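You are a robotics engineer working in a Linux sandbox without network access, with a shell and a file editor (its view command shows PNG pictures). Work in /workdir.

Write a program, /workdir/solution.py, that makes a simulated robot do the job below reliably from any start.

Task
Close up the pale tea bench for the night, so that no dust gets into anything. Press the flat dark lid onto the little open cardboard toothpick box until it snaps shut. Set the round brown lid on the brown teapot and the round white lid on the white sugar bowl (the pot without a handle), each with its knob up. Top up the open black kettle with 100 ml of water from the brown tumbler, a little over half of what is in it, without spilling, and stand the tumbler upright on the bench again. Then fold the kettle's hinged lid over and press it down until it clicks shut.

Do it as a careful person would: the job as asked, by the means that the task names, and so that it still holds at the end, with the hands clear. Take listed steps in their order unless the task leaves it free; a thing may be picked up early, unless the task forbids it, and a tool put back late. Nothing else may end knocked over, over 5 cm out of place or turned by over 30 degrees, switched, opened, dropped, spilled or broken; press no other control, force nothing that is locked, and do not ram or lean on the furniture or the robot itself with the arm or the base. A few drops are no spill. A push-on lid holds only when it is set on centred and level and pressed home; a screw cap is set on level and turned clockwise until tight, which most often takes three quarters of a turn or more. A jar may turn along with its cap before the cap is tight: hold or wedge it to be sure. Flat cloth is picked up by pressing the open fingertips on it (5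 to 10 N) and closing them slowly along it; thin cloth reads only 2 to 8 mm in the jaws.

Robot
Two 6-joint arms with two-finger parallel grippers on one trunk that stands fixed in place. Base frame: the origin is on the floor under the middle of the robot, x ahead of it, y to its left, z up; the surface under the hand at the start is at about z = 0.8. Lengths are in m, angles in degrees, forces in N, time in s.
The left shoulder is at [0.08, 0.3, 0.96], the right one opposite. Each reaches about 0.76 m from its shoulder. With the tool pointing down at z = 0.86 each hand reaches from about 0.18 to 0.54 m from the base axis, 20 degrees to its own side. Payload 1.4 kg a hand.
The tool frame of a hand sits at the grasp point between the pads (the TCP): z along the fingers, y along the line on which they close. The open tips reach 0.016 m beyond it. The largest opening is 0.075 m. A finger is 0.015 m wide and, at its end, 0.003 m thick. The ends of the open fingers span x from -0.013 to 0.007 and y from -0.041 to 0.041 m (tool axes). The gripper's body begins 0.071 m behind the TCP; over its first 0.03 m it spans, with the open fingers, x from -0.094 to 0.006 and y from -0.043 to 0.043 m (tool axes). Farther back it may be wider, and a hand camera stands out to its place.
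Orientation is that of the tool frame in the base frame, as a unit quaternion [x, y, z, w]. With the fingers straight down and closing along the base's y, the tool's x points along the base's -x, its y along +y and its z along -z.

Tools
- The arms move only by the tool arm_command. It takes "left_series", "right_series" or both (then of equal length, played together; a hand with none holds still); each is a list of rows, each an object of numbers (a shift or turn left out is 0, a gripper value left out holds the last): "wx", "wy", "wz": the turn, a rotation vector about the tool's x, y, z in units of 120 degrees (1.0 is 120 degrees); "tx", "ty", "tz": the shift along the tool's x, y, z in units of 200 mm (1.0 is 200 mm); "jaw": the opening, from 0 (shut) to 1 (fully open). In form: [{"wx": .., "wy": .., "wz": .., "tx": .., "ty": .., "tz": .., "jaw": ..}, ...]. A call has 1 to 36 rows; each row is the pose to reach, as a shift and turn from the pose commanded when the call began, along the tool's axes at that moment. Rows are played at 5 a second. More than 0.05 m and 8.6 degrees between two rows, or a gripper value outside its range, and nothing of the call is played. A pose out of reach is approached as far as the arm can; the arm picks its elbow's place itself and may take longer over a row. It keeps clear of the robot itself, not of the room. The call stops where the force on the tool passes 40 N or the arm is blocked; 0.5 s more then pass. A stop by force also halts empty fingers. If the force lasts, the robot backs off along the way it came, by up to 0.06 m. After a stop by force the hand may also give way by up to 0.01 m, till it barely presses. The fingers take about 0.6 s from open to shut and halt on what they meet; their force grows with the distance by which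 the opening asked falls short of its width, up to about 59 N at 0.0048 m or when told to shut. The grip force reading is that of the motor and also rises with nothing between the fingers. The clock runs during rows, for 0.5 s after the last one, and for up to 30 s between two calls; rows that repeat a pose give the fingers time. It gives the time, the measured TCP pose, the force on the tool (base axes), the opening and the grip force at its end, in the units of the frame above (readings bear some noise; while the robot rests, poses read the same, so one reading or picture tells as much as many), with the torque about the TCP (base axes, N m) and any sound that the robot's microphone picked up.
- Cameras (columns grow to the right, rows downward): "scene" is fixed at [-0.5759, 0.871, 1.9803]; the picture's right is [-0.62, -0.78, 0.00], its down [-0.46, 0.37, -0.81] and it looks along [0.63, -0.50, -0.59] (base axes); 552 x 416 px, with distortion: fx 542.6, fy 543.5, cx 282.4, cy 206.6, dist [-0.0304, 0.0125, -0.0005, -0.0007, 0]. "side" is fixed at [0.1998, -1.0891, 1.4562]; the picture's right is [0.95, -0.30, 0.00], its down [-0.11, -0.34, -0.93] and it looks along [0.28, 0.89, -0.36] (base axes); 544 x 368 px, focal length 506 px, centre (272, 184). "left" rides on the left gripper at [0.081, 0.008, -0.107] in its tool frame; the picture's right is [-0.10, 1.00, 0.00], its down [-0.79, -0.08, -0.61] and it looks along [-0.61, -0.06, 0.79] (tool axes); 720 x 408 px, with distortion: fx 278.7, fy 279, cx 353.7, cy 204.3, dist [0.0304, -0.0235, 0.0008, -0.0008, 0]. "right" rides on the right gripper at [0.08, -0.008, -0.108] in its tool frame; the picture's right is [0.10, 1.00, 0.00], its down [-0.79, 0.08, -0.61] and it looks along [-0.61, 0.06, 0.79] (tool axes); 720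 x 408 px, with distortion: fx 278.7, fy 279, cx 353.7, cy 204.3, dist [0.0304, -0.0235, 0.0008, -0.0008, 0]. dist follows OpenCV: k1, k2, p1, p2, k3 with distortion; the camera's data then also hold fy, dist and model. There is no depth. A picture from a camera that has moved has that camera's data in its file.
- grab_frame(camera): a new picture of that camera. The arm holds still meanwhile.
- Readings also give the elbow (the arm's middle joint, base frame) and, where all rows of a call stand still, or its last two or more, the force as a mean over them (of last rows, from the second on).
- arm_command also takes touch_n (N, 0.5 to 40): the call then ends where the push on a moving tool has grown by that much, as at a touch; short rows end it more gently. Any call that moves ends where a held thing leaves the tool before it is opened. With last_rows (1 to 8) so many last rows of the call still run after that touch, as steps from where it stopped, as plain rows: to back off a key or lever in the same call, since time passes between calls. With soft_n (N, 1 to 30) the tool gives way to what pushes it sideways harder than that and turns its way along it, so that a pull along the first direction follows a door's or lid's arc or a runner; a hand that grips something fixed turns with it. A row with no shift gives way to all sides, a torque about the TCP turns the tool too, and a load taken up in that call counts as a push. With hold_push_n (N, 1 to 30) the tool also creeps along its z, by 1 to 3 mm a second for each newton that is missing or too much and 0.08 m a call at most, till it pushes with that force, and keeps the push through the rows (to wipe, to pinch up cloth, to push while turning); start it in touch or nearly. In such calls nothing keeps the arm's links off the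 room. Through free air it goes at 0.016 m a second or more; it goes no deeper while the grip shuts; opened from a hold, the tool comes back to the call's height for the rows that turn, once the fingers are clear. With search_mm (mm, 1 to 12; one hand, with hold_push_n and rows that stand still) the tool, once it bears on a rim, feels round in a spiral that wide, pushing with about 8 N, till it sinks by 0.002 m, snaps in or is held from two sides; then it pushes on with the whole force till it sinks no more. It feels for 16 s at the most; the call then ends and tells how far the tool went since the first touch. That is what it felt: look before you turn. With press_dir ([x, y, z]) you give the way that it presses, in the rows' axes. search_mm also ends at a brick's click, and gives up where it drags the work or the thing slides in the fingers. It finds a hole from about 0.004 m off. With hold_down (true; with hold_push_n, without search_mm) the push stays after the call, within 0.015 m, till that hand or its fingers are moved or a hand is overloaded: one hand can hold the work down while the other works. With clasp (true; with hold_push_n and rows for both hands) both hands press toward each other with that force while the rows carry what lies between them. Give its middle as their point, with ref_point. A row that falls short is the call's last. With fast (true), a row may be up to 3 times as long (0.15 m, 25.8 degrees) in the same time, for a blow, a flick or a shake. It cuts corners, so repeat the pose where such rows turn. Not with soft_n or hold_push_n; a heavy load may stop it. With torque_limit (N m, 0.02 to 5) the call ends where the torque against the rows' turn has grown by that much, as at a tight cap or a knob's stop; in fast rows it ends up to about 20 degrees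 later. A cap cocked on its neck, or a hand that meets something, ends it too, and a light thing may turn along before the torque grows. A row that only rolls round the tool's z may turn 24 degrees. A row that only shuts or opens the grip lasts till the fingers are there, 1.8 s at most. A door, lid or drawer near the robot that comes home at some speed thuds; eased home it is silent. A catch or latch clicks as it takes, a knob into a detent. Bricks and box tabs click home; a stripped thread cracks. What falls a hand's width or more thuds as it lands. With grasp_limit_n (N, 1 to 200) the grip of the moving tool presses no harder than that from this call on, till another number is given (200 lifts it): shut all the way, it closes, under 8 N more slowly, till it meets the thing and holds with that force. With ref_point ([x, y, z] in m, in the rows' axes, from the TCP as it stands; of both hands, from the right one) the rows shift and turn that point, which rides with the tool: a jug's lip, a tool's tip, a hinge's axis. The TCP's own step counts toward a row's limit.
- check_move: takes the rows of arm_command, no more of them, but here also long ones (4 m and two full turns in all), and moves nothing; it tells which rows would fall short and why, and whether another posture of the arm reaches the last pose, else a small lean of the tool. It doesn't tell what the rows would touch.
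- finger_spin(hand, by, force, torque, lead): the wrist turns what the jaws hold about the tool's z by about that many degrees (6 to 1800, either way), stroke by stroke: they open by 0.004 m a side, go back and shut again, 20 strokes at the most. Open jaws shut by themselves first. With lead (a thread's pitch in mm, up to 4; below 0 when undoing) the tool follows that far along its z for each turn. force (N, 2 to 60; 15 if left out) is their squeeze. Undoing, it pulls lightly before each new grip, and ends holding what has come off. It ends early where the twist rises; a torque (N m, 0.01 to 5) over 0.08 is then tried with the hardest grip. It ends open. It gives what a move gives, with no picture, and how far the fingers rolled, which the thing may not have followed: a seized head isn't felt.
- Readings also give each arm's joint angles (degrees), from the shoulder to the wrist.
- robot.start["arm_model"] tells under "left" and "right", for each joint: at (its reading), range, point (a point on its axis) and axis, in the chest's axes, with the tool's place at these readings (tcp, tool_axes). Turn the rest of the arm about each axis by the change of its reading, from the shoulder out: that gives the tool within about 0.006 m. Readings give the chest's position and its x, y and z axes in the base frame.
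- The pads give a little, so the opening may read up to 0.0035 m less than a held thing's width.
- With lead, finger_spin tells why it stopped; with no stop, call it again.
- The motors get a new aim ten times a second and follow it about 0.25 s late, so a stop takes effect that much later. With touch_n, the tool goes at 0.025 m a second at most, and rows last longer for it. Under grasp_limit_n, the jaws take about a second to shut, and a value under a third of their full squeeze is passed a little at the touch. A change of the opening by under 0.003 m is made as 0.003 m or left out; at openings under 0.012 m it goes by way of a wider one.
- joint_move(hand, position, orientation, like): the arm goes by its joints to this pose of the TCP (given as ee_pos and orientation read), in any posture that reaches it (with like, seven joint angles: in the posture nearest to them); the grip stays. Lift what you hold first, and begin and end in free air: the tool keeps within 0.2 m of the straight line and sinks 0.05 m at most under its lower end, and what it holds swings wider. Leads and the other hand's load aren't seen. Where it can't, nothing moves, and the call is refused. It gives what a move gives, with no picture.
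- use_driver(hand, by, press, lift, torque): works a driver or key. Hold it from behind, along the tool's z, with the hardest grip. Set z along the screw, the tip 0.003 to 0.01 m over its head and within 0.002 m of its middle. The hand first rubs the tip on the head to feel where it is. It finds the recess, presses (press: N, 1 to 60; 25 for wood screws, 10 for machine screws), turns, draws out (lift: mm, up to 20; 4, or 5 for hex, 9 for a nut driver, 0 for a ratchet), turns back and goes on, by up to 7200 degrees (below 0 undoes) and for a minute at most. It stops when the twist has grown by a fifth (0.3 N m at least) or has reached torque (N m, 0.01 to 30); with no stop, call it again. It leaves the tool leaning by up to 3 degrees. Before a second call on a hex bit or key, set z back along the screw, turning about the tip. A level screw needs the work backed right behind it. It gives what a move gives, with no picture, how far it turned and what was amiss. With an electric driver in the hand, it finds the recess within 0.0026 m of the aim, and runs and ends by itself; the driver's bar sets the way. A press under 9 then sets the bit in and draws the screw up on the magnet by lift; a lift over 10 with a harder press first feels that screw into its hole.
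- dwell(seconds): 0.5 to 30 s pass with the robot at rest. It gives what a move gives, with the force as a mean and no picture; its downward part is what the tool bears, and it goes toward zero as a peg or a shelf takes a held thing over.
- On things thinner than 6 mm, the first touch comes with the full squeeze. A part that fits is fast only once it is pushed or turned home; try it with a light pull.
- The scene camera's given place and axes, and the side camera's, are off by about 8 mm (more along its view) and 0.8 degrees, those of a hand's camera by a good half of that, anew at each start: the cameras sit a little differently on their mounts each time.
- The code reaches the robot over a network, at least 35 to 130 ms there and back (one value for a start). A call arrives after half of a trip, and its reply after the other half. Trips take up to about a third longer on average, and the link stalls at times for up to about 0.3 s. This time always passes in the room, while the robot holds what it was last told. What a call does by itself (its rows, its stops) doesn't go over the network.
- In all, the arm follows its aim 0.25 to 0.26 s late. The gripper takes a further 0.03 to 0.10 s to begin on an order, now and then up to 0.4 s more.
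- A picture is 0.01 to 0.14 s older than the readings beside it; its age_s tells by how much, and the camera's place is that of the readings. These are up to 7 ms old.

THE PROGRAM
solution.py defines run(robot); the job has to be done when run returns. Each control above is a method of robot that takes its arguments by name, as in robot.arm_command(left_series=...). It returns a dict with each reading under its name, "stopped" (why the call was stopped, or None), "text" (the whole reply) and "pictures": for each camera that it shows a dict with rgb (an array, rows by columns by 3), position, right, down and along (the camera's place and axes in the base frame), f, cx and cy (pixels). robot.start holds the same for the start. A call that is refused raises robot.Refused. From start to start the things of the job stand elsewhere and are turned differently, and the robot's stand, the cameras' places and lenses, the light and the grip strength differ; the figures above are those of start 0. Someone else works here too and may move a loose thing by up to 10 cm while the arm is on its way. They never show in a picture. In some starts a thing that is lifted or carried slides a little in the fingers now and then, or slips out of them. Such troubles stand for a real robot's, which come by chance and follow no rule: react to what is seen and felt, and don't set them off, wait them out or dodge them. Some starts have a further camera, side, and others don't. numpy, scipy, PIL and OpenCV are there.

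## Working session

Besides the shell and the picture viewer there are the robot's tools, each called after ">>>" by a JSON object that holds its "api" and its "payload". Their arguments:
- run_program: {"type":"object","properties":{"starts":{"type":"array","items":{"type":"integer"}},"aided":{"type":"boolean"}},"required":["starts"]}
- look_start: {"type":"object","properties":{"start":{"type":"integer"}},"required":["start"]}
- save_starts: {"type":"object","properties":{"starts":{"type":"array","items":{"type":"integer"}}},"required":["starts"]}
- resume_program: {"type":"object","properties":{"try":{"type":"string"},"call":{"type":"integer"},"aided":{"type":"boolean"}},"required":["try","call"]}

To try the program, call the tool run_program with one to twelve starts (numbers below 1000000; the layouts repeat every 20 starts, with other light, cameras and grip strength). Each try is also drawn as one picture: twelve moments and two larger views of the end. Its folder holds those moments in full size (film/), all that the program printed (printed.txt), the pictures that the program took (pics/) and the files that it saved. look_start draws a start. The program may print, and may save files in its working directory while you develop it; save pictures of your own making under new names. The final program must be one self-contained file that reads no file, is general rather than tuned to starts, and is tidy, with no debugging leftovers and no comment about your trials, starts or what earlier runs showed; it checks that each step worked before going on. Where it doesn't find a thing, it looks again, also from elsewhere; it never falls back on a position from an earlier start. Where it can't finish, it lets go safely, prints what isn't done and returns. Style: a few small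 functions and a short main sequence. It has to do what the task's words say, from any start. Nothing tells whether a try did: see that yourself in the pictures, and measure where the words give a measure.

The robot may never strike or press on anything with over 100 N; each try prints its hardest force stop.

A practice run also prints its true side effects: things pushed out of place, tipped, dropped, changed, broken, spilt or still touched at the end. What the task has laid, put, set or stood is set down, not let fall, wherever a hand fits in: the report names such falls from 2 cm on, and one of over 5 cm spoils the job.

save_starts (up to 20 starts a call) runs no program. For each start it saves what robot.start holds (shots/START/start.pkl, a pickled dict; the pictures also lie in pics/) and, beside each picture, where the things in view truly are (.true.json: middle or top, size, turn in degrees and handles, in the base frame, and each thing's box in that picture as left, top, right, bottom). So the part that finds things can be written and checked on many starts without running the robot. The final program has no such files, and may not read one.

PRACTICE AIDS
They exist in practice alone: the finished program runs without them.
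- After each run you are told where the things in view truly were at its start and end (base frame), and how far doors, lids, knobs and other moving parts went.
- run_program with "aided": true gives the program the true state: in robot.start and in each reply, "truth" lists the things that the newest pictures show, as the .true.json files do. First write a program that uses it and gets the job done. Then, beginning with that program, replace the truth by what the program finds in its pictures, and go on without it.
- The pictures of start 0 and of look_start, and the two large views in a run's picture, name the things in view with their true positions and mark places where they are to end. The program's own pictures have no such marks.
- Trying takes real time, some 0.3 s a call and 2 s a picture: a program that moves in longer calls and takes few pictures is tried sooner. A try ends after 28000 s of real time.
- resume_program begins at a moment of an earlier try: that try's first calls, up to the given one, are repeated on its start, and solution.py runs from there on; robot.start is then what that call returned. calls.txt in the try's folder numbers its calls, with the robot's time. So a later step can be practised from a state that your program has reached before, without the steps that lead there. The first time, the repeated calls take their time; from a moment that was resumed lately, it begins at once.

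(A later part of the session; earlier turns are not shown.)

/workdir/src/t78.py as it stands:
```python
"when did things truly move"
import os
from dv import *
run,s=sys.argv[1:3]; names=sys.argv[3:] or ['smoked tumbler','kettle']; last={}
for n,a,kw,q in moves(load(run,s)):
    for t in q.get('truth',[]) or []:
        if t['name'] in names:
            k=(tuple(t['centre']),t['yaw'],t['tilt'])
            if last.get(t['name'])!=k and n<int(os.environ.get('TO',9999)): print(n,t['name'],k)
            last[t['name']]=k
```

>>> {"api": "run_program", "payload": {"starts": [40,60,76,64,58,74,84,66], "aided": true}}

```text
start 40: the program ran to its end; ended at 414 s after 257 calls; force stops 0; side effects: none; picture: runs/064_start40/film.png
truly, at the start (base frame, m): empty toothpick box middle [0.433, 0.215, 0.81], turned -91.0 degrees; teapot lid middle [0.351, -0.04, 0.816], turned -91.0 degrees; brown teapot middle [0.592, -0.22, 0.847], turned -1.0 degrees; sugar bowl lid middle [0.344, 0.075, 0.818], turned -73.0 degrees; sugar bowl middle [0.651, -0.088, 0.832], turned 97.0 degrees; smoked tumbler middle [0.53, 0.33, 0.865], turned 90.0 degrees; kettle middle [0.59, 0.137, 0.914], turned -90.0 degrees; tea bench top [0.53, -0.1, 0.8], turned 90.0 degrees; kettle lid middle [0.591, 0.115, 1.072], turned to 82.0 degrees (shut 0.0, open 82.0); toothpick box lid middle [0.38, 0.23, 0.804], turned 90.0 degrees; white guest towel middle [0.424, 0.39, 0.812], its own corners [[0.478, 0.328, 0.803], [0.481, 0.333, 0.809], [0.503, 0.347, 0.807], [0.479, 0.326, 0.819]], 29% lying open; blue teacup middle [0.45, -0.5, 0.836], turned -140.0 degrees; kettle switch middle [0.493, 0.113, 0.838], turned to 0.0 degrees (shut 0.0, open 14.0); kettle base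 middle [0.59, 0.168, 0.811], turned -90.0 degrees; tea tray middle [0.49, -0.59, 0.825], turned 90.0 degrees; towel warmer switch middle [0.538, 0.59, 0.834], turned to -7.0 degrees (shut -7.0, open 7.0)
truly, at the end (base frame, m): empty toothpick box middle [0.44, 0.221, 0.81], turned -91.0 degrees; teapot lid middle [0.598, -0.219, 0.903], turned -136.0 degrees; brown teapot middle [0.592, -0.22, 0.847], turned -1.0 degrees; sugar bowl lid middle [0.652, -0.089, 0.876], turned -104.0 degrees; sugar bowl middle [0.651, -0.088, 0.832], turned 97.0 degrees; smoked tumbler middle [0.533, 0.33, 0.865], turned 90.0 degrees; kettle middle [0.589, 0.137, 0.914], turned -90.0 degrees; tea bench top [0.53, -0.1, 0.8], turned 90.0 degrees; kettle lid middle [0.59, 0.165, 1.015], turned to -0.0 degrees (shut 0.0, open 82.0); white guest towel middle [0.424, 0.39, 0.812], its own corners [[0.478, 0.328, 0.803], [0.481, 0.333, 0.809], [0.503, 0.347, 0.807], [0.479, 0.326, 0.819]], 29% lying open; toothpick box lid middle [0.44, 0.221, 0.817], turned 88.0 degrees; blue teacup middle [0.45, -0.5, 0.836], turned -140.0 degrees; kettle switch middle [0.493, 0.113, 0.838], turned to 0.0 degrees (shut 0.0, open 14.0); kettle base middle [0.59, 0.168, 0.811], turned -90.0 degrees; tea tray middle [0.49, -0.59, 0.825], turned 90.0 degrees
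truly, parts that move: kettle lid turns from 0 (shut) to 82 (open) degrees: 82 at the start, -0 to 82 on the way, -0 at the end; kettle switch turns from 0 (shut) to 14 (open) degrees: 0 at the start, 0 to 0 on the way, 0 at the end; towel warmer switch turns from -7 (shut) to 7 (open) degrees: -7 at the start, -7 to -7 on the way, -7 at the end; teapot cupboard left door turns from 0 (shut) to 95 (open) degrees: 0 at the start, 0 to 0 on the way, 0 at the end; dial turns from 0 (shut) to 355 (open) degrees: 0 at the start, 0 to 0 on the way, 0 at the end; towel warmer door turns from 0 (shut) to 110 (open) degrees: 0 at the start, 0 to 0 on the way, 0 at the end; towel chest top drawer slides from 0 (shut) to 370 (open) mm: 0 at the start, 0 to 0 on the way, 0 at the end
Poured 102 ml into the kettle.
The tea bench is closed up.

start 60: the program ran to its end; ended at 539 s after 315 calls; force stops 0; side effects: none; picture: runs/064_start60/film.png
truly, at the start (base frame, m): empty toothpick box middle [0.433, 0.215, 0.81], turned -91.0 degrees; teapot lid middle [0.351, -0.04, 0.816], turned -91.0 degrees; brown teapot middle [0.592, -0.22, 0.847], turned -1.0 degrees; sugar bowl lid middle [0.344, 0.075, 0.818], turned -73.0 degrees; sugar bowl middle [0.651, -0.088, 0.832], turned 97.0 degrees; smoked tumbler middle [0.53, 0.33, 0.865], turned 90.0 degrees; kettle middle [0.59, 0.137, 0.914], turned -90.0 degrees; tea bench top [0.53, -0.1, 0.8], turned 90.0 degrees; kettle lid middle [0.591, 0.115, 1.072], turned to 82.0 degrees (shut 0.0, open 82.0); toothpick box lid middle [0.38, 0.23, 0.804], turned 90.0 degrees; white guest towel middle [0.424, 0.39, 0.812], its own corners [[0.478, 0.328, 0.803], [0.481, 0.333, 0.809], [0.503, 0.347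, 0.807], [0.479, 0.326, 0.819]], 29% lying open; blue teacup middle [0.45, -0.5, 0.836], turned -140.0 degrees; kettle switch middle [0.493, 0.113, 0.838], turned to 0.0 degrees (shut 0.0, open 14.0); kettle base middle [0.59, 0.168, 0.811], turned -90.0 degrees; tea tray middle [0.49, -0.59, 0.825], turned 90.0 degrees; towel warmer switch middle [0.538, 0.59, 0.834], turned to -7.0 degrees (shut -7.0, open 7.0)
truly, at the end (base frame, m): empty toothpick box middle [0.438, 0.224, 0.81], turned -92.0 degrees; teapot lid middle [0.597, -0.22, 0.903], turned -121.0 degrees; brown teapot middle [0.592, -0.22, 0.847], turned -1.0 degrees; sugar bowl lid middle [0.653, -0.087, 0.876], turned -104.0 degrees; sugar bowl middle [0.652, -0.088, 0.832], turned 98.0 degrees; smoked tumbler middle [0.534, 0.331, 0.865], turned 90.0 degrees; kettle middle [0.589, 0.138, 0.914], turned -89.0 degrees; tea bench top [0.53, -0.1, 0.8], turned 90.0 degrees; kettle lid middle [0.589, 0.166, 1.015], turned to -0.0 degrees (shut 0.0, open 82.0); toothpick box lid middle [0.438, 0.224, 0.817], turned 88.0 degrees; white guest towel middle [0.424, 0.39, 0.812], its own corners [[0.478, 0.328, 0.803], [0.481, 0.333, 0.809], [0.503, 0.347, 0.807], [0.479, 0.326, 0.819]], 29% lying open; blue teacup middle [0.45, -0.5, 0.836], turned -140.0 degrees; kettle switch middle [0.493, 0.112, 0.838], turned to 0.0 degrees (shut 0.0, open 14.0); kettle base middle [0.59, 0.168, 0.811], turned -90.0 degrees; tea tray middle [0.49, -0.59, 0.825], turned 90.0 degrees
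truly, parts that move: kettle lid turns from 0 (shut) to 82 (open) degrees: 82 at the start, -0 to 82 on the way, -0 at the end; kettle switch turns from 0 (shut) to 14 (open) degrees: 0 at the start, 0 to 0 on the way, 0 at the end; towel warmer switch turns from -7 (shut) to 7 (open) degrees: -7 at the start, -7 to -7 on the way, -7 at the end; teapot cupboard left door turns from 0 (shut) to 95 (open) degrees: 0 at the start, 0 to 0 on the way, 0 at the end; dial turns from 0 (shut) to 355 (open) degrees: 0 at the start, 0 to 0 on the way, 0 at the end; towel warmer door turns from 0 (shut) to 110 (open) degrees: 0 at the start, 0 to 0 on the way, 0 at the end
Trouble: the tumbler isn't where it was
Poured 101 ml into the kettle.
The tea bench is closed up.

start 76: the program ran to its end; ended at 440 s after 254 calls; force stops 0; side effects: none; picture: runs/064_start76/film.png
truly, at the start (base frame, m): empty toothpick box middle [0.441, 0.213, 0.81], turned -89.0 degrees; teapot lid middle [0.34, -0.209, 0.816], turned -66.0 degrees; brown teapot middle [0.544, -0.264, 0.847], turned -22.0 degrees; sugar bowl lid middle [0.412, -0.033, 0.818], turned -118.0 degrees; sugar bowl middle [0.56, -0.1, 0.832], turned 180.0 degrees; smoked tumbler middle [0.53, 0.33, 0.865], turned 90.0 degrees; kettle middle [0.59, 0.137, 0.914], turned -90.0 degrees; tea bench top [0.53, -0.1, 0.8], turned 90.0 degrees; kettle lid middle [0.591, 0.115, 1.072], turned to 82.0 degrees (shut 0.0, open 82.0); toothpick box lid middle [0.38, 0.23, 0.804], turned 90.0 degrees; white guest towel middle [0.424, 0.39, 0.812], its own corners [[0.478, 0.328, 0.803], [0.481, 0.333, 0.809], [0.503, 0.347, 0.807], [0.479, 0.326, 0.819]], 29% lying open; blue teacup middle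 [0.45, -0.5, 0.836], turned -140.0 degrees; kettle switch middle [0.493, 0.113, 0.838], turned to 0.0 degrees (shut 0.0, open 14.0); kettle base middle [0.59, 0.168, 0.811], turned -90.0 degrees; tea tray middle [0.49, -0.59, 0.825], turned 90.0 degrees; towel warmer switch middle [0.538, 0.59, 0.834], turned to -7.0 degrees (shut -7.0, open 7.0)
truly, at the end (base frame, m): empty toothpick box middle [0.447, 0.221, 0.81], turned -89.0 degrees; teapot lid middle [0.549, -0.264, 0.903], turned -6.0 degrees; brown teapot middle [0.544, -0.264, 0.847], turned -22.0 degrees; sugar bowl lid middle [0.561, -0.1, 0.876], turned -149.0 degrees; sugar bowl middle [0.56, -0.1, 0.832], turned 179.0 degrees; smoked tumbler middle [0.533, 0.329, 0.865], turned 90.0 degrees; kettle middle [0.59, 0.137, 0.914], turned -90.0 degrees; tea bench top [0.53, -0.1, 0.8], turned 90.0 degrees; kettle lid middle [0.59, 0.165, 1.015], turned to -0.0 degrees (shut 0.0, open 82.0); white guest towel middle [0.424, 0.39, 0.812], its own corners [[0.478, 0.328, 0.803], [0.481, 0.333, 0.809], [0.503, 0.347, 0.807], [0.479, 0.326, 0.819]], 29% lying open; toothpick box lid middle [0.447, 0.221, 0.817], turned 91.0 degrees; blue teacup middle [0.45, -0.5, 0.836], turned -140.0 degrees; kettle switch middle [0.493, 0.113, 0.838], turned to 0.0 degrees (shut 0.0, open 14.0); kettle base middle [0.59, 0.168, 0.811], turned -90.0 degrees; tea tray middle [0.49, -0.59, 0.825], turned 90.0 degrees
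truly, parts that move: kettle lid turns from 0 (shut) to 82 (open) degrees: 82 at the start, -0 to 82 on the way, -0 at the end; kettle switch turns from 0 (shut) to 14 (open) degrees: 0 at the start, 0 to 0 on the way, 0 at the end; towel warmer switch turns from -7 (shut) to 7 (open) degrees: -7 at the start, -7 to -7 on the way, -7 at the end; teapot cupboard left door turns from 0 (shut) to 95 (open) degrees: 0 at the start, 0 to 0 on the way, 0 at the end; teapot cupboard right door turns from 0 (shut) to 95 (open) degrees: 0 at the start, 0 to 0 on the way, 0 at the end; dial turns from 0 (shut) to 355 (open) degrees: 0 at the start, 0 to 0 on the way, 0 at the end; towel warmer door turns from 0 (shut) to 110 (open) degrees: 0 at the start, 0 to 0 on the way, 0 at the end
Poured 109 ml into the kettle.
The tea bench is closed up.

start 64: the program ran to its end; ended at 399 s after 232 calls; force stops 0; side effects: none; picture: runs/064_start64/film.png
truly, at the start (base frame, m): empty toothpick box middle [0.449, 0.226, 0.81], turned -134.0 degrees; teapot lid middle [0.353, -0.185, 0.816], turned 88.0 degrees; brown teapot middle [0.526, -0.181, 0.847], turned 11.0 degrees; sugar bowl lid middle [0.39, -0.014, 0.818], turned -153.0 degrees; sugar bowl middle [0.53, 0.03, 0.832], turned 90.0 degrees; smoked tumbler middle [0.53, 0.38, 0.865], turned 90.0 degrees; kettle middle [0.59, 0.187, 0.914], turned -90.0 degrees; tea bench top [0.53, -0.05, 0.8], turned 90.0 degrees; kettle lid middle [0.591, 0.165, 1.072], turned to 82.0 degrees (shut 0.0, open 82.0); toothpick box lid middle [0.38, 0.28, 0.804], turned 90.0 degrees; white guest towel middle [0.424, 0.44, 0.812], its own corners [[0.478, 0.378, 0.803], [0.481, 0.383, 0.809], [0.503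, 0.397, 0.807], [0.479, 0.376, 0.819]], 29% lying open; blue teacup middle [0.45, -0.45, 0.836], turned -140.0 degrees; kettle switch middle [0.493, 0.163, 0.838], turned to 0.0 degrees (shut 0.0, open 14.0); kettle base middle [0.59, 0.218, 0.811], turned -90.0 degrees; tea tray middle [0.49, -0.54, 0.825], turned 90.0 degrees; teaspoon middle [0.56, -0.55, 0.816], turned 95.0 degrees
truly, at the end (base frame, m): empty toothpick box middle [0.448, 0.218, 0.81], turned -133.0 degrees; teapot lid middle [0.531, -0.179, 0.903], turned 148.0 degrees; brown teapot middle [0.526, -0.18, 0.847], turned 11.0 degrees; sugar bowl lid middle [0.531, 0.029, 0.876], turned -138.0 degrees; sugar bowl middle [0.53, 0.03, 0.832], turned 90.0 degrees; smoked tumbler middle [0.534, 0.38, 0.865], turned 90.0 degrees; kettle middle [0.589, 0.187, 0.914], turned -89.0 degrees; tea bench top [0.53, -0.05, 0.8], turned 90.0 degrees; kettle lid middle [0.59, 0.215, 1.015], turned to -0.0 degrees (shut 0.0, open 82.0); toothpick box lid middle [0.448, 0.218, 0.817], turned 46.0 degrees; white guest towel middle [0.424, 0.44, 0.812], its own corners [[0.478, 0.378, 0.803], [0.481, 0.383, 0.809], [0.503, 0.397, 0.807], [0.479, 0.376, 0.819]], 29% lying open; blue teacup middle [0.45, -0.45, 0.836], turned -140.0 degrees; kettle switch middle [0.493, 0.162, 0.838], turned to 0.0 degrees (shut 0.0, open 14.0); tea tray middle [0.49, -0.54, 0.825], turned 90.0 degrees; kettle base middle [0.59, 0.218, 0.811], turned -90.0 degrees; white teacup middle [0.44, -0.64, 0.836], turned -120.0 degrees
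truly, parts that move: kettle lid turns from 0 (shut) to 82 (open) degrees: 82 at the start, -0 to 82 on the way, -0 at the end; kettle switch turns from 0 (shut) to 14 (open) degrees: 0 at the start, 0 to 0 on the way, 0 at the end; towel warmer switch turns from -7 (shut) to 7 (open) degrees: -7 at the start, -7 to -7 on the way, -7 at the end; dial turns from 0 (shut) to 355 (open) degrees: 0 at the start, 0 to 0 on the way, 0 at the end
Poured 106 ml into the kettle.
The tea bench is closed up.

start 58: the program ran to its end; ended at 491 s after 303 calls; force stops 0; side effects: none; picture: runs/064_start58/film.png
truly, at the start (base frame, m): empty toothpick box middle [0.492, 0.262, 0.81], turned -83.0 degrees; teapot lid middle [0.4, -0.164, 0.816], turned 79.0 degrees; brown teapot middle [0.636, -0.178, 0.847], turned 49.0 degrees; sugar bowl lid middle [0.491, 0.138, 0.818], turned 83.0 degrees; sugar bowl middle [0.568, 0.0, 0.832], turned -92.0 degrees; smoked tumbler middle [0.58, 0.38, 0.865], turned 90.0 degrees; kettle middle [0.64, 0.187, 0.914], turned -90.0 degrees; kettle lid middle [0.641, 0.165, 1.072], turned to 82.0 degrees (shut 0.0, open 82.0); toothpick box lid middle [0.43, 0.28, 0.804], turned 90.0 degrees; white guest towel middle [0.474, 0.44, 0.812], its own corners [[0.528, 0.378, 0.803], [0.531, 0.383, 0.809], [0.553, 0.397, 0.807], [0.529, 0.376, 0.819]], 29% lying open; blue teacup middle [0.5, -0.45, 0.836], turned -140.0 degrees; kettle switch middle [0.543, 0.163, 0.838], turned to 0.0 degrees (shut 0.0, open 14.0); kettle base middle [0.64, 0.218, 0.811], turned -90.0 degrees; tea tray middle [0.54, -0.54, 0.825], turned 90.0 degrees; teaspoon middle [0.61, -0.55, 0.816], turned 95.0 degrees; white teacup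 middle [0.49, -0.64, 0.836], turned -120.0 degrees
truly, at the end (base frame, m): empty toothpick box middle [0.497, 0.27, 0.81], turned -83.0 degrees; teapot lid middle [0.64, -0.175, 0.903], turned 123.0 degrees; brown teapot middle [0.636, -0.178, 0.847], turned 49.0 degrees; sugar bowl lid middle [0.568, -0.001, 0.876], turned 68.0 degrees; sugar bowl middle [0.568, 0.0, 0.832], turned -93.0 degrees; smoked tumbler middle [0.584, 0.381, 0.865], turned 90.0 degrees; kettle middle [0.64, 0.186, 0.914], turned -90.0 degrees; tea bench top [0.58, -0.05, 0.8], turned 90.0 degrees; kettle lid middle [0.64, 0.214, 1.015], turned to -0.0 degrees (shut 0.0, open 82.0); toothpick box lid middle [0.497, 0.27, 0.817], turned 97.0 degrees; white guest towel middle [0.474, 0.44, 0.812], its own corners [[0.528, 0.378, 0.803], [0.531, 0.383, 0.809], [0.553, 0.397, 0.807], [0.529, 0.376, 0.819]], 29% lying open; blue teacup middle [0.5, -0.45, 0.836], turned -140.0 degrees; kettle switch middle [0.543, 0.163, 0.838], turned to 0.0 degrees (shut 0.0, open 14.0); tea tray middle [0.54, -0.54, 0.825], turned 90.0 degrees; kettle base middle [0.64, 0.218, 0.811], turned -90.0 degrees; white teacup middle [0.49, -0.64, 0.836], turned -120.0 degrees
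truly, parts that move: kettle lid turns from 0 (shut) to 82 (open) degrees: 82 at the start, -0 to 82 on the way, -0 at the end; kettle switch turns from 0 (shut) to 14 (open) degrees: 0 at the start, 0 to 0 on the way, 0 at the end; towel warmer switch turns from -7 (shut) to 7 (open) degrees: -7 at the start, -7 to -7 on the way, -7 at the end; teapot cupboard left door turns from 0 (shut) to 95 (open) degrees: 0 at the start, 0 to 0 on the way, 0 at the end; teapot cupboard right door turns from 0 (shut) to 95 (open) degrees: 0 at the start, 0 to 0 on the way, 0 at the end; dial turns from 0 (shut) to 355 (open) degrees: 0 at the start, 0 to 0 on the way, 0 at the end; towel warmer door turns from 0 (shut) to 110 (open) degrees: 0 at the start, 0 to 0 on the way, 0 at the end
Trouble: the tumbler isn't where it was
Poured 99 ml into the kettle.
The tea bench is closed up.

start 74: the program ran to its end; ended at 437 s after 248 calls; force stops 0; side effects: none; picture: runs/064_start74/film.png
truly, at the start (base frame, m): empty toothpick box middle [0.444, 0.067, 0.81], turned -107.0 degrees; teapot lid middle [0.386, -0.322, 0.816], turned 145.0 degrees; brown teapot middle [0.577, -0.328, 0.847], turned 67.0 degrees; sugar bowl lid middle [0.356, -0.17, 0.818], turned -55.0 degrees; sugar bowl middle [0.44, -0.054, 0.832], turned -3.0 degrees; smoked tumbler middle [0.53, 0.23, 0.865], turned 90.0 degrees; kettle middle [0.59, 0.037, 0.914], turned -90.0 degrees; tea bench top [0.53, -0.2, 0.8], turned 90.0 degrees; kettle lid middle [0.591, 0.015, 1.072], turned to 82.0 degrees (shut 0.0, open 82.0); white guest towel middle [0.424, 0.29, 0.812], its own corners [[0.478, 0.228, 0.803], [0.481, 0.233, 0.809], [0.503, 0.247, 0.807], [0.479,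 0.226, 0.819]], 29% lying open; toothpick box lid middle [0.38, 0.13, 0.804], turned 90.0 degrees; towel warmer switch middle [0.538, 0.49, 0.834], turned to -7.0 degrees (shut -7.0, open 7.0); blue teacup middle [0.45, -0.6, 0.836], turned -140.0 degrees; kettle switch middle [0.493, 0.013, 0.838], turned to 0.0 degrees (shut 0.0, open 14.0); kettle base middle [0.59, 0.068, 0.811], turned -90.0 degrees; towel chest top drawer middle [0.515, 0.56, 0.646], slid to 0.0 (shut 0.0, open 0.37)
truly, at the end (base frame, m): empty toothpick box middle [0.447, 0.055, 0.81], turned -108.0 degrees; teapot lid middle [0.58, -0.326, 0.903], turned -155.0 degrees; brown teapot middle [0.577, -0.328, 0.847], turned 67.0 degrees; sugar bowl lid middle [0.44, -0.055, 0.876], turned -40.0 degrees; sugar bowl middle [0.44, -0.054, 0.832], turned -3.0 degrees; smoked tumbler middle [0.533, 0.23, 0.865], turned 90.0 degrees; kettle middle [0.59, 0.037, 0.914], turned -90.0 degrees; tea bench top [0.53, -0.2, 0.8], turned 90.0 degrees; kettle lid middle [0.591, 0.065, 1.015], turned to -0.0 degrees (shut 0.0, open 82.0); white guest towel middle [0.424, 0.29, 0.812], its own corners [[0.478, 0.228, 0.803], [0.481, 0.233, 0.809], [0.503, 0.247, 0.807], [0.479, 0.226, 0.819]], 29% lying open; toothpick box lid middle [0.447, 0.055, 0.817], turned 73.0 degrees; towel warmer switch middle [0.538, 0.49, 0.834], turned to -7.0 degrees (shut -7.0, open 7.0); blue teacup middle [0.45, -0.6, 0.836], turned -140.0 degrees; kettle switch middle [0.494, 0.013, 0.838], turned to 0.0 degrees (shut 0.0, open 14.0); towel warmer door middle [0.537, 0.639, 0.999], turned to 0.0 degrees (shut 0.0, open 110.0)
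truly, parts that move: kettle lid turns from 0 (shut) to 82 (open) degrees: 82 at the start, -0 to 82 on the way, -0 at the end; towel warmer switch turns from -7 (shut) to 7 (open) degrees: -7 at the start, -7 to -7 on the way, -7 at the end; kettle switch turns from 0 (shut) to 14 (open) degrees: 0 at the start, 0 to 0 on the way, 0 at the end; towel chest top drawer slides from 0 (shut) to 370 (open) mm: 0 at the start, 0 to 0 on the way, 0 at the end; towel warmer door turns from 0 (shut) to 110 (open) degrees: 0 at the start, 0 to 0 on the way, 0 at the end; dial turns from 0 (shut) to 355 (open) degrees: 0 at the start, 0 to 0 on the way, 0 at the end; teapot cupboard left door turns from 0 (shut) to 95 (open) degrees: 0 at the start, 0 to 0 on the way, 0 at the end
Poured 92 ml into the kettle.
The tea bench is closed up.

start 84: the program ran to its end; ended at 402 s after 246 calls; force stops 0; side effects: none; picture: runs/064_start84/film.png
truly, at the start (base frame, m): empty toothpick box middle [0.449, 0.226, 0.81], turned -134.0 degrees; teapot lid middle [0.353, -0.185, 0.816], turned 88.0 degrees; brown teapot middle [0.526, -0.181, 0.847], turned 11.0 degrees; sugar bowl lid middle [0.39, -0.014, 0.818], turned -153.0 degrees; sugar bowl middle [0.53, 0.03, 0.832], turned 90.0 degrees; smoked tumbler middle [0.53, 0.38, 0.865], turned 90.0 degrees; kettle middle [0.59, 0.187, 0.914], turned -90.0 degrees; tea bench top [0.53, -0.05, 0.8], turned 90.0 degrees; kettle lid middle [0.591, 0.165, 1.072], turned to 82.0 degrees (shut 0.0, open 82.0); toothpick box lid middle [0.38, 0.28, 0.804], turned 90.0 degrees; blue teacup middle [0.45, -0.45, 0.836], turned -140.0 degrees; white guest towel middle [0.424, 0.44, 0.812], its own corners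 [[0.478, 0.378, 0.803], [0.481, 0.383, 0.809], [0.503, 0.397, 0.807], [0.479, 0.376, 0.819]], 29% lying open; kettle switch middle [0.493, 0.163, 0.838], turned to 0.0 degrees (shut 0.0, open 14.0); kettle base middle [0.59, 0.218, 0.811], turned -90.0 degrees; tea tray middle [0.49, -0.54, 0.825], turned 90.0 degrees; teaspoon middle [0.56, -0.55, 0.816], turned 95.0 degrees
truly, at the end (base frame, m): empty toothpick box middle [0.448, 0.218, 0.81], turned -134.0 degrees; teapot lid middle [0.529, -0.181, 0.903], turned 148.0 degrees; brown teapot middle [0.526, -0.181, 0.847], turned 11.0 degrees; sugar bowl lid middle [0.528, 0.03, 0.876], turned -137.0 degrees; sugar bowl middle [0.53, 0.03, 0.832], turned 90.0 degrees; smoked tumbler middle [0.534, 0.38, 0.865], turned 90.0 degrees; kettle middle [0.589, 0.187, 0.914], turned -90.0 degrees; tea bench top [0.53, -0.05, 0.8], turned 90.0 degrees; kettle lid middle [0.59, 0.215, 1.015], turned to -0.0 degrees (shut 0.0, open 82.0); toothpick box lid middle [0.448, 0.218, 0.817], turned 46.0 degrees; white guest towel middle [0.424, 0.44, 0.812], its own corners [[0.478, 0.378, 0.803], [0.481, 0.383, 0.809], [0.503, 0.397, 0.807], [0.479, 0.376, 0.819]], 29% lying open; blue teacup middle [0.45, -0.45, 0.836], turned -140.0 degrees; kettle switch middle [0.493, 0.163, 0.838], turned to 0.0 degrees (shut 0.0, open 14.0); tea tray middle [0.49, -0.54, 0.825], turned 90.0 degrees; kettle base middle [0.59, 0.218, 0.811], turned -90.0 degrees; white teacup middle [0.44, -0.64, 0.836], turned -120.0 degrees
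truly, parts that move: kettle lid turns from 0 (shut) to 82 (open) degrees: 82 at the start, 0 to 82 on the way, -0 at the end; kettle switch turns from 0 (shut) to 14 (open) degrees: 0 at the start, 0 to 0 on the way, 0 at the end; towel warmer switch turns from -7 (shut) to 7 (open) degrees: -7 at the start, -7 to -7 on the way, -7 at the end; dial turns from 0 (shut) to 355 (open) degrees: 0 at the start, 0 to 0 on the way, 0 at the end
Poured 99 ml into the kettle.
The tea bench is closed up.

start 66: the program ran to its end; ended at 457 s after 260 calls; force stops 0; side effects: none; picture: runs/064_start66/film.png
truly, at the start (base frame, m): empty toothpick box middle [0.464, 0.141, 0.81], turned 110.0 degrees; teapot lid middle [0.504, -0.13, 0.816], turned 112.0 degrees; brown teapot middle [0.653, -0.272, 0.847], turned -13.0 degrees; sugar bowl lid middle [0.46, 0.015, 0.818], turned 53.0 degrees; sugar bowl middle [0.7, -0.071, 0.832], turned -81.0 degrees; smoked tumbler middle [0.63, 0.33, 0.865], turned 90.0 degrees; kettle middle [0.69, 0.137, 0.914], turned -90.0 degrees; tea bench top [0.63, -0.1, 0.8], turned 90.0 degrees; kettle lid middle [0.691, 0.115, 1.072], turned to 82.0 degrees (shut 0.0, open 82.0); toothpick box lid middle [0.48, 0.23, 0.804], turned 90.0 degrees; white guest towel middle [0.524, 0.39, 0.812], its own corners [[0.578, 0.328, 0.803], [0.581, 0.333, 0.809], [0.603, 0.347, 0.807], [0.579, 0.326, 0.819]], 29% lying open; blue teacup middle [0.55, -0.5, 0.836], turned -140.0 degrees; kettle switch middle [0.593, 0.113, 0.838], turned to 0.0 degrees (shut 0.0, open 14.0); kettle base middle [0.69, 0.168, 0.811], turned -90.0 degrees; tea tray middle [0.59, -0.59, 0.825], turned 90.0 degrees; towel warmer switch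 middle [0.638, 0.59, 0.834], turned to -7.0 degrees (shut -7.0, open 7.0)
truly, at the end (base frame, m): empty toothpick box middle [0.466, 0.151, 0.81], turned 110.0 degrees; teapot lid middle [0.659, -0.272, 0.903], turned 100.0 degrees; brown teapot middle [0.653, -0.272, 0.847], turned -13.0 degrees; sugar bowl lid middle [0.702, -0.07, 0.876], turned 28.0 degrees; sugar bowl middle [0.701, -0.07, 0.832], turned -81.0 degrees; smoked tumbler middle [0.633, 0.329, 0.865], turned 87.0 degrees; kettle middle [0.69, 0.137, 0.914], turned -90.0 degrees; tea bench top [0.63, -0.1, 0.8], turned 90.0 degrees; kettle lid middle [0.69, 0.165, 1.015], turned to -0.0 degrees (shut 0.0, open 82.0); toothpick box lid middle [0.466, 0.151, 0.817], turned 110.0 degrees; white guest towel middle [0.524, 0.39, 0.812], its own corners [[0.578, 0.328, 0.803], [0.581, 0.333, 0.809], [0.603, 0.347, 0.807], [0.579, 0.326, 0.819]], 29% lying open; blue teacup middle [0.55, -0.5, 0.836], turned -140.0 degrees; kettle switch middle [0.593, 0.113, 0.838], turned to 0.0 degrees (shut 0.0, open 14.0)
truly, parts that move: kettle lid turns from 0 (shut) to 82 (open) degrees: 82 at the start, -0 to 82 on the way, -0 at the end; kettle switch turns from 0 (shut) to 14 (open) degrees: 0 at the start, 0 to 0 on the way, 0 at the end; towel warmer switch turns from -7 (shut) to 7 (open) degrees: -7 at the start, -7 to -7 on the way, -7 at the end; teapot cupboard left door turns from 0 (shut) to 95 (open) degrees: 0 at the start, 0 to 0 on the way, 0 at the end; dial turns from 0 (shut) to 355 (open) degrees: 0 at the start, 0 to 0 on the way, 0 at the end; towel warmer door turns from 0 (shut) to 110 (open) degrees: 0 at the start, 0 to 0 on the way, 0 at the end
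Trouble: the teapot lid isn't where it was
Poured 102 ml into the kettle.
The tea bench is closed up.
```

```bash
cd /workdir/runs; for s in 60 58 66; do echo == $s; grep -v "survey$\|let_go\|check_rim \[0. 0. 0.\]" 064_start$s/notes.txt | cut -c1-150; done; for s in 40 76 64 74 84; do echo == $s; grep "measure\|pour\|check_rim\|hook_on" 064_start$s/notes.txt | grep -v "check_rim \[0. 0. 0.\]" | cut -c1-150; done
```

```text
== 60
42 t66 p12 confirm box lid True [383.8 227.8]
45 t69 p13 confirm box lid True [383.6 227.9]
48 t74 p13 close_on left box lid w61.7 lean22 [ 0.2 -0.1 -0.2 -0.1 -0.2 -0. ]
55 t81 p15 confirm box True [436.7 213.7]
57 t82 p16 check_hold True [-0.2  0.2 -0.1 -0.  -0.   0. ]
65 t96 p16 hook_on 0.2 [-4.6 -0.5 -0.1]
68 t100 p16 press True heard: snap
76 t126 p17 confirm teapot lid True [353.7 -40.8]
79 t129 p18 confirm teapot lid True [353.5 -39.8]
83 t135 p18 close_on right teapot lid w14.6 lean30 [ 0.7 -0.6  0.1 -0.1 -0.1  0.2]
93 t150 p20 confirm teapot True [ 596.5 -221.6]
95 t151 p21 check_hold True [-0.3  0.  -0.  -0.  -0.1  0. ]
109 t164 p21 lower -1.4 [ 1.1  0.1 -1.4  0.  -0.7 -0.1] [5.  0.3 7.5]
121 t195 p24 confirm sugar lid True [346.1  76.3]
124 t198 p25 confirm sugar lid True [345.5  77.3]
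132 t210 p25 close_on right sugar lid w18.7 lean40 [-0.4  0.3  0.4  0.2 -0.   0. ]
140 t222 p27 confirm sugar bowl True [652.3 -90.2]
142 t223 p28 check_hold True [-1.3  1.  -1.2 -0.5  0.   0.2]
156 t238 p28 lower 6.5 [ 0.9  1.   6.5  0.1 -0.5  0. ] [1.5 0.1 1.5]
162 t244 p30 confirm sugar bowl True [654.7 -88.5]
164 t245 p31 check_hold True [ 0.4 -0.1 -0.2  0.1  0.8 -0.1]
178 t259 p31 lower -1.8 [ 1.4  1.2 -1.8  0.3 -0.4  0.1] [-8.1 -3.   0.7]
195 t297 p35 measure_water 180.3
200 t307 p36 confirm tumbler False [532.4 329. ]
229 t369 p43 measure_water 179.9
233 t379 p44 confirm tumbler True [531.8 328. ]
237 t383 p45 confirm tumbler True [531.2 327.5]
242 t390 p45 close_on left tumbler w64.9 lean70 [ 0.1  0.1 -0.6  0.   0.1  0. ]
265 t433 p50 pour 50 74.5
268 t438 p51 check_hold True [ 0.   0.1 -0.  -0.   0.   0. ]
278 t448 p51 lower -0.0 [ 4.   0.1  0.1 -0.1 -1.   0.2] [-0.7 -0.8  3.4]
294 t483 p55 measure_water 79.7
308 t515 p56 close_on left kettle w23.0 lean89 [-0.2  0.3  0.3  0.4  0.2 -0.3]
311 t529 p56 press True heard: snapheard: click
== 58
38 t63 p10 confirm box lid True [428.6 279.2]
41 t66 p11 confirm box lid True [428.8 279.1]
45 t72 p11 close_on left box lid w61.6 lean28 [ 1.1  0.8  0.3 -0.1 -0.   0. ]
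53 t80 p13 confirm box True [491.1 261.6]
55 t82 p14 check_hold False [0. 0. 0. 0. 0. 0.]
60 t87 p16 check_hold True [-0.  -0.1 -0.2 -0.1  0.2  0.2]
60 t87 p16 inspect
66 t93 p18 confirm box True [491.3 261.7]
68 t95 p19 check_hold False [0. 0. 0. 0. 0. 0.]
76 t109 p19 hook_on 1.8 [-4.2 -0.3 -0.2]
79 t112 p19 press True heard: snap
87 t138 p20 confirm teapot lid True [ 399.7 -163. ]
90 t141 p21 confirm teapot lid True [ 399.3 -162.4]
93 t146 p21 close_on right teapot lid w14.7 lean40 [ 0.6  0.9  1.1 -0.  -0.4  0.1]
103 t159 p24 confirm teapot True [ 637.1 -175.1]
105 t160 p25 check_hold True [-0.3  0.2 -0.1 -0.1 -0.1  0.1]
115 t171 p25 lower -1.1 [ 2.4  0.1 -1.1  0.1 -0.6 -0.1] [4.1 0.2 3.6]
125 t201 p27 confirm sugar lid True [489.9 137.8]
129 t204 p28 confirm sugar lid True [489.5 138.4]
134 t212 p28 close_on left sugar lid w18.7 lean40 [-0.9 -0.5 -1.9 -0.1 -0.  -0.3]
141 t221 p30 confirm sugar bowl True [567.    0.5]
143 t222 p31 check_hold True [-0.2 -0.1 -0.2  0.4  0.  -0.4]
153 t233 p31 lower -1.0 [ 1.8 -1.2 -0.9 -0.3 -0.6 -0. ] [-1.9  0.3  3.5]
171 t262 p36 measure_water 180.4
175 t271 p37 confirm tumbler True [578.7 379.7]
179 t275 p38 confirm tumbler False [578.6 379.6]
211 t327 p47 measure_water 181.0
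217 t339 p48 confirm tumbler True [578.2 379.2]
220 t342 p49 confirm tumbler True [578.2 379.1]
224 t348 p49 close_on left tumbler w64.2 lean70 [ 0.3  0.6 -0.1 -0.1 -0.4  0.1]
247 t392 p54 pour 55 74.4
252 t399 p56 check_hold True [-0.   0.2  0.  -0.  -0.   0.1]
263 t409 p56 lower 0.6 [ 4.   0.5  0.7  0.1 -1.1  0.1] [-0.1  0.   2. ]
282 t435 p62 measure_water 81.8
296 t467 p63 close_on left kettle w23.1 lean87 [-0.3 -1.1 -0.1  0.3  0.  -0.4]
299 t482 p63 press True heard: snapheard: click
== 66
39 t67 p10 confirm box lid True [480.3 229.7]
42 t70 p11 confirm box lid True [480.7 229.3]
46 t76 p11 close_on left box lid w36.9 lean15 [-1.3 -0.1 -1.3  0.3  0.4 -0.1]
53 t84 p13 confirm box True [464.9 140.3]
55 t86 p14 check_hold True [-0.7  0.2 -0.5  0.1  0.1  0.3]
63 t99 p14 hook_on 0.9 [-4.1  0.9  0.8]
66 t103 p14 press True heard: snap
74 t129 p15 confirm teapot lid False [ 515.2 -185.1]
89 t167 p18 confirm teapot lid True [ 515.1 -185. ]
92 t170 p19 confirm teapot lid True [ 514.8 -185.5]
95 t175 p19 close_on right teapot lid w14.7 lean40 [ 0.4 -0.1  1.2 -0.1 -0.2  0.1]
103 t186 p21 confirm teapot True [ 655.2 -271.7]
105 t187 p22 check_hold True [ 0.1 -0.   0.1  0.  -0.1 -0. ]
115 t197 p22 lower -0.9 [ 2.6  0.4 -0.8  0.1 -1.1 -0.1] [6.2 0.5 3.5]
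126 t224 p24 confirm sugar lid True [460.6  15.9]
130 t227 p25 confirm sugar lid True [460.7  16.1]
133 t232 p25 close_on right sugar lid w18.9 lean51 [-1.2  0.   0.3 -0.   0.   0.5]
142 t243 p27 confirm sugar bowl True [700.6 -69.8]
144 t244 p28 check_hold True [ 1.   0.6  0.2 -0.1  0.4  0. ]
156 t256 p28 lower -0.5 [ 2.9  1.2 -0.4  0.3 -0.8  0.1] [1.6 1.1 2.6]
175 t296 p33 measure_water 180.6
179 t305 p34 confirm tumbler True [630.5 330.2]
183 t309 p35 confirm tumbler True [629.9 330. ]
186 t314 p35 close_on left tumbler w65.1 lean70 [ 0.  -0.1 -0.1 -0.1  0.  -0.1]
209 t354 p40 pour 65 74.4
212 t358 p41 check_hold True [ 0.  -0.2 -0.   0.   0.  -0.1]
223 t368 p41 lower -0.6 [ 3.9 -0.3 -0.5 -0.  -1.   0. ] [-0.5 -0.5  2.3]
243 t406 p47 measure_water 78.3
253 t433 p48 close_on left kettle w23.1 lean89 [ 0.4  0.7  0.6 -0.3 -0.5  0.2]
256 t447 p48 press True heard: snapheard: click
== 40
73 t106 p18 hook_on 4.7 [-4.4  0.1  1.7]
178 t273 p35 measure_water 181.2
210 t324 p42 pour 50 74.3
241 t364 p47 measure_water 79.5
== 76
76 t114 p19 hook_on 0.5 [-3.7  0.7  0.6]
165 t262 p34 measure_water 181.1
202 t321 p42 pour 50 74.3
236 t385 p48 measure_water 72.4
== 64
61 t95 p13 hook_on -0.2 [-3.6 -0.1  0.5]
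152 t248 p28 measure_water 180.5
186 t311 p35 pour 50 74.4
215 t348 p40 measure_water 74.9
== 74
71 t108 p18 hook_on 1.0 [-3.6  3.3  0.1]
164 t272 p34 measure_water 181.9
199 t334 p41 pour 50 74.2
231 t386 p47 measure_water 89.4
== 84
59 t91 p13 hook_on -0.1 [-3.5  1.2  0.6]
162 t250 p28 measure_water 181.1
198 t313 p35 pour 50 74.3
229 t352 p41 measure_water 82.0
```

```bash
cd /workdir/src; export OMP_NUM_THREADS=1; for s in 60 58 66; do echo == $s; python3 t78.py 64 $s 2>&1 | tail -25 | cut -c1-170; done
```

```text
== 60
251 smoked tumbler ((0.613, 0.229, 1.057), -10.0, 47)
253 smoked tumbler ((0.612, 0.22, 1.061), -23.0, 68)
255 smoked tumbler ((0.609, 0.215, 1.065), -25.0, 71)
257 smoked tumbler ((0.606, 0.213, 1.065), -26.0, 72)
258 smoked tumbler ((0.604, 0.212, 1.065), -26.0, 73)
259 smoked tumbler ((0.604, 0.211, 1.065), -27.0, 74)
260 smoked tumbler ((0.603, 0.21, 1.064), -27.0, 74)
261 smoked tumbler ((0.603, 0.21, 1.064), -28.0, 75)
262 smoked tumbler ((0.601, 0.208, 1.061), -28.0, 74)
263 smoked tumbler ((0.63, 0.248, 1.07), -7.0, 42)
264 smoked tumbler ((0.54, 0.322, 1.077), 78.0, 7)
265 smoked tumbler ((0.524, 0.332, 1.082), 90.0, 0)
266 smoked tumbler ((0.535, 0.33, 0.917), 90.0, 0)
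269 smoked tumbler ((0.53, 0.33, 0.899), 90.0, 0)
270 smoked tumbler ((0.529, 0.33, 0.891), 90.0, 0)
271 smoked tumbler ((0.529, 0.329, 0.884), 90.0, 0)
272 smoked tumbler ((0.53, 0.33, 0.878), 90.0, 0)
273 smoked tumbler ((0.53, 0.33, 0.872), 90.0, 0)
274 smoked tumbler ((0.53, 0.329, 0.869), 89.0, 0)
275 smoked tumbler ((0.531, 0.33, 0.865), 90.0, 0)
276 smoked tumbler ((0.532, 0.331, 0.865), 90.0, 1)
277 smoked tumbler ((0.533, 0.331, 0.865), 90.0, 1)
280 smoked tumbler ((0.534, 0.331, 0.865), 90.0, 0)
309 kettle ((0.59, 0.136, 0.914), -90.0, 0)
310 kettle ((0.589, 0.138, 0.914), -89.0, 0)
== 58
231 smoked tumbler ((0.656, 0.315, 1.065), 9.0, 35)
232 smoked tumbler ((0.676, 0.301, 1.061), -7.0, 41)
233 smoked tumbler ((0.659, 0.281, 1.058), -10.0, 48)
235 smoked tumbler ((0.659, 0.274, 1.06), -21.0, 68)
237 smoked tumbler ((0.655, 0.269, 1.067), -22.0, 71)
239 smoked tumbler ((0.653, 0.267, 1.07), -24.0, 73)
240 smoked tumbler ((0.652, 0.264, 1.066), -24.0, 73)
241 smoked tumbler ((0.65, 0.264, 1.064), -24.0, 73)
242 smoked tumbler ((0.65, 0.263, 1.066), -25.0, 74)
243 smoked tumbler ((0.649, 0.262, 1.064), -25.0, 74)
245 smoked tumbler ((0.674, 0.298, 1.07), -7.0, 42)
246 smoked tumbler ((0.589, 0.374, 1.076), 77.0, 6)
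247 smoked tumbler ((0.575, 0.383, 1.085), 90.0, 0)
248 smoked tumbler ((0.584, 0.382, 0.916), 90.0, 0)
253 smoked tumbler ((0.58, 0.38, 0.901), 90.0, 0)
254 smoked tumbler ((0.58, 0.379, 0.889), 90.0, 0)
255 smoked tumbler ((0.58, 0.381, 0.885), 90.0, 0)
256 smoked tumbler ((0.58, 0.381, 0.88), 90.0, 0)
257 smoked tumbler ((0.579, 0.38, 0.874), 90.0, 0)
258 smoked tumbler ((0.579, 0.38, 0.87), 90.0, 0)
259 smoked tumbler ((0.58, 0.38, 0.865), 90.0, 0)
260 smoked tumbler ((0.583, 0.381, 0.865), 90.0, 1)
261 smoked tumbler ((0.583, 0.381, 0.866), 90.0, 1)
265 smoked tumbler ((0.584, 0.381, 0.865), 90.0, 0)
297 kettle ((0.64, 0.186, 0.914), -90.0, 0)
== 66
193 smoked tumbler ((0.708, 0.264, 1.062), 12.0, 39)
194 smoked tumbler ((0.713, 0.258, 1.058), 7.0, 42)
195 smoked tumbler ((0.701, 0.236, 1.057), 4.0, 48)
197 smoked tumbler ((0.701, 0.228, 1.059), -9.0, 69)
199 smoked tumbler ((0.698, 0.223, 1.067), -10.0, 71)
201 smoked tumbler ((0.697, 0.22, 1.069), -12.0, 73)
202 smoked tumbler ((0.694, 0.218, 1.062), -12.0, 74)
203 smoked tumbler ((0.694, 0.217, 1.063), -13.0, 74)
204 smoked tumbler ((0.695, 0.217, 1.064), -13.0, 74)
205 smoked tumbler ((0.694, 0.217, 1.065), -13.0, 75)
206 smoked tumbler ((0.694, 0.216, 1.065), -13.0, 74)
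207 smoked tumbler ((0.71, 0.257, 1.067), 7.0, 41)
208 smoked tumbler ((0.633, 0.329, 1.082), 87.0, 2)
209 smoked tumbler ((0.628, 0.333, 1.085), 90.0, 0)
210 smoked tumbler ((0.636, 0.331, 0.916), 90.0, 0)
213 smoked tumbler ((0.63, 0.331, 0.9), 90.0, 0)
214 smoked tumbler ((0.63, 0.331, 0.892), 90.0, 0)
215 smoked tumbler ((0.631, 0.331, 0.885), 90.0, 0)
216 smoked tumbler ((0.63, 0.331, 0.879), 90.0, 0)
217 smoked tumbler ((0.63, 0.331, 0.874), 90.0, 0)
218 smoked tumbler ((0.63, 0.33, 0.868), 90.0, 0)
219 smoked tumbler ((0.631, 0.331, 0.865), 90.0, 0)
220 smoked tumbler ((0.633, 0.33, 0.865), 90.0, 1)
225 smoked tumbler ((0.634, 0.33, 0.865), 90.0, 0)
226 smoked tumbler ((0.633, 0.329, 0.865), 87.0, 0)
```

```bash
cd /workdir/runs; for d in 03[6-9]_* 04* 05* 06*; do f=$d/notes.txt; [ -f $f ] && { v=$(grep "measure_water [0-9]" $f | awk '{print $NF}' | tr '\n' ' '); [ -n "$v" ] && echo "$d $v"; }; done | awk '{printf "%s | ", $0} NR%3==0 {print ""}'; echo; cd ../src; python3 t78.py 64 66 "teapot lid" | head
```

```text
036_start0 179.7 75.7  | 036_start12 181.2 83.9  | 036_start17 179.9 80.8  | 
036_start18 180.7 81.8  | 036_start19 182.6 89.4  | 036_start2 181.9 83.3  | 
037_start23 180.0 79.6  | 037_start24 180.1  | 037_start25 175.7 80.6  | 
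037_start26 181.7 87.7  | 037_start27 180.3 88.2 86.8  | 037_start28 181.5 82.6  | 
037_start29 178.7 78.7  | 037_start30 180.1 82.1  | 043_start31 180.3 78.1  | 
043_start32 179.8 80.1  | 043_start33 180.0 84.0  | 043_start34 173.3 75.6  | 
043_start35 176.9 75.2  | 043_start36 176.7 74.2  | 043_start37 180.5 83.8  | 
043_start38 180.3 77.3  | 047_start31 183.7 92.8 72.8  | 047_start36 178.9 71.1  | 
047_start39 180.3 80.8  | 047_start40 181.0 86.3  | 047_start42 178.3 79.8  | 
047_start43 182.2 87.7  | 047_start44 180.9 77.9  | 047_start45 179.6 79.4  | 
061_start40 181.3 79.7  | 061_start44 183.5 82.6  | 061_start46 180.3 79.1  | 
061_start47 180.2 80.1  | 061_start48 183.9 85.9  | 061_start49 180.3 75.1  | 
061_start50 181.6 84.0  | 061_start51 178.8 75.9  | 062_start40 182.0 89.5  | 
062_start48 180.1 82.8  | 062_start52 180.8 97.4 73.7  | 062_start53 180.6 83.6  | 
062_start54 178.5 76.2  | 062_start55 181.9 88.6  | 062_start56 180.3 78.8  | 
062_start57 180.3 81.8  | 064_start40 181.2 79.5  | 064_start58 180.4 181.0 81.8  | 
064_start60 180.3 179.9 79.7  | 064_start64 180.5 74.9  | 064_start66 180.6 78.3  | 
064_start74 181.9 89.4  | 064_start76 181.1 72.4  | 064_start84 181.1 82.0  | 

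1 teapot lid ((0.504, -0.13, 0.816), 112.0, 0)
72 teapot lid ((0.515, -0.186, 0.816), 114.0, 0)
96 teapot lid ((0.515, -0.185, 0.816), 114.0, 0)
97 teapot lid ((0.513, -0.187, 0.842), 114.0, 0)
100 teapot lid ((0.621, -0.239, 0.969), 100.0, 1)
101 teapot lid ((0.622, -0.242, 0.963), 100.0, 0)
106 teapot lid ((0.657, -0.273, 0.942), 99.0, 1)
107 teapot lid ((0.657, -0.273, 0.93), 99.0, 0)
108 teapot lid ((0.654, -0.273, 0.916), 100.0, 1)
109 teapot lid ((0.657, -0.273, 0.918), 100.0, 0)
```

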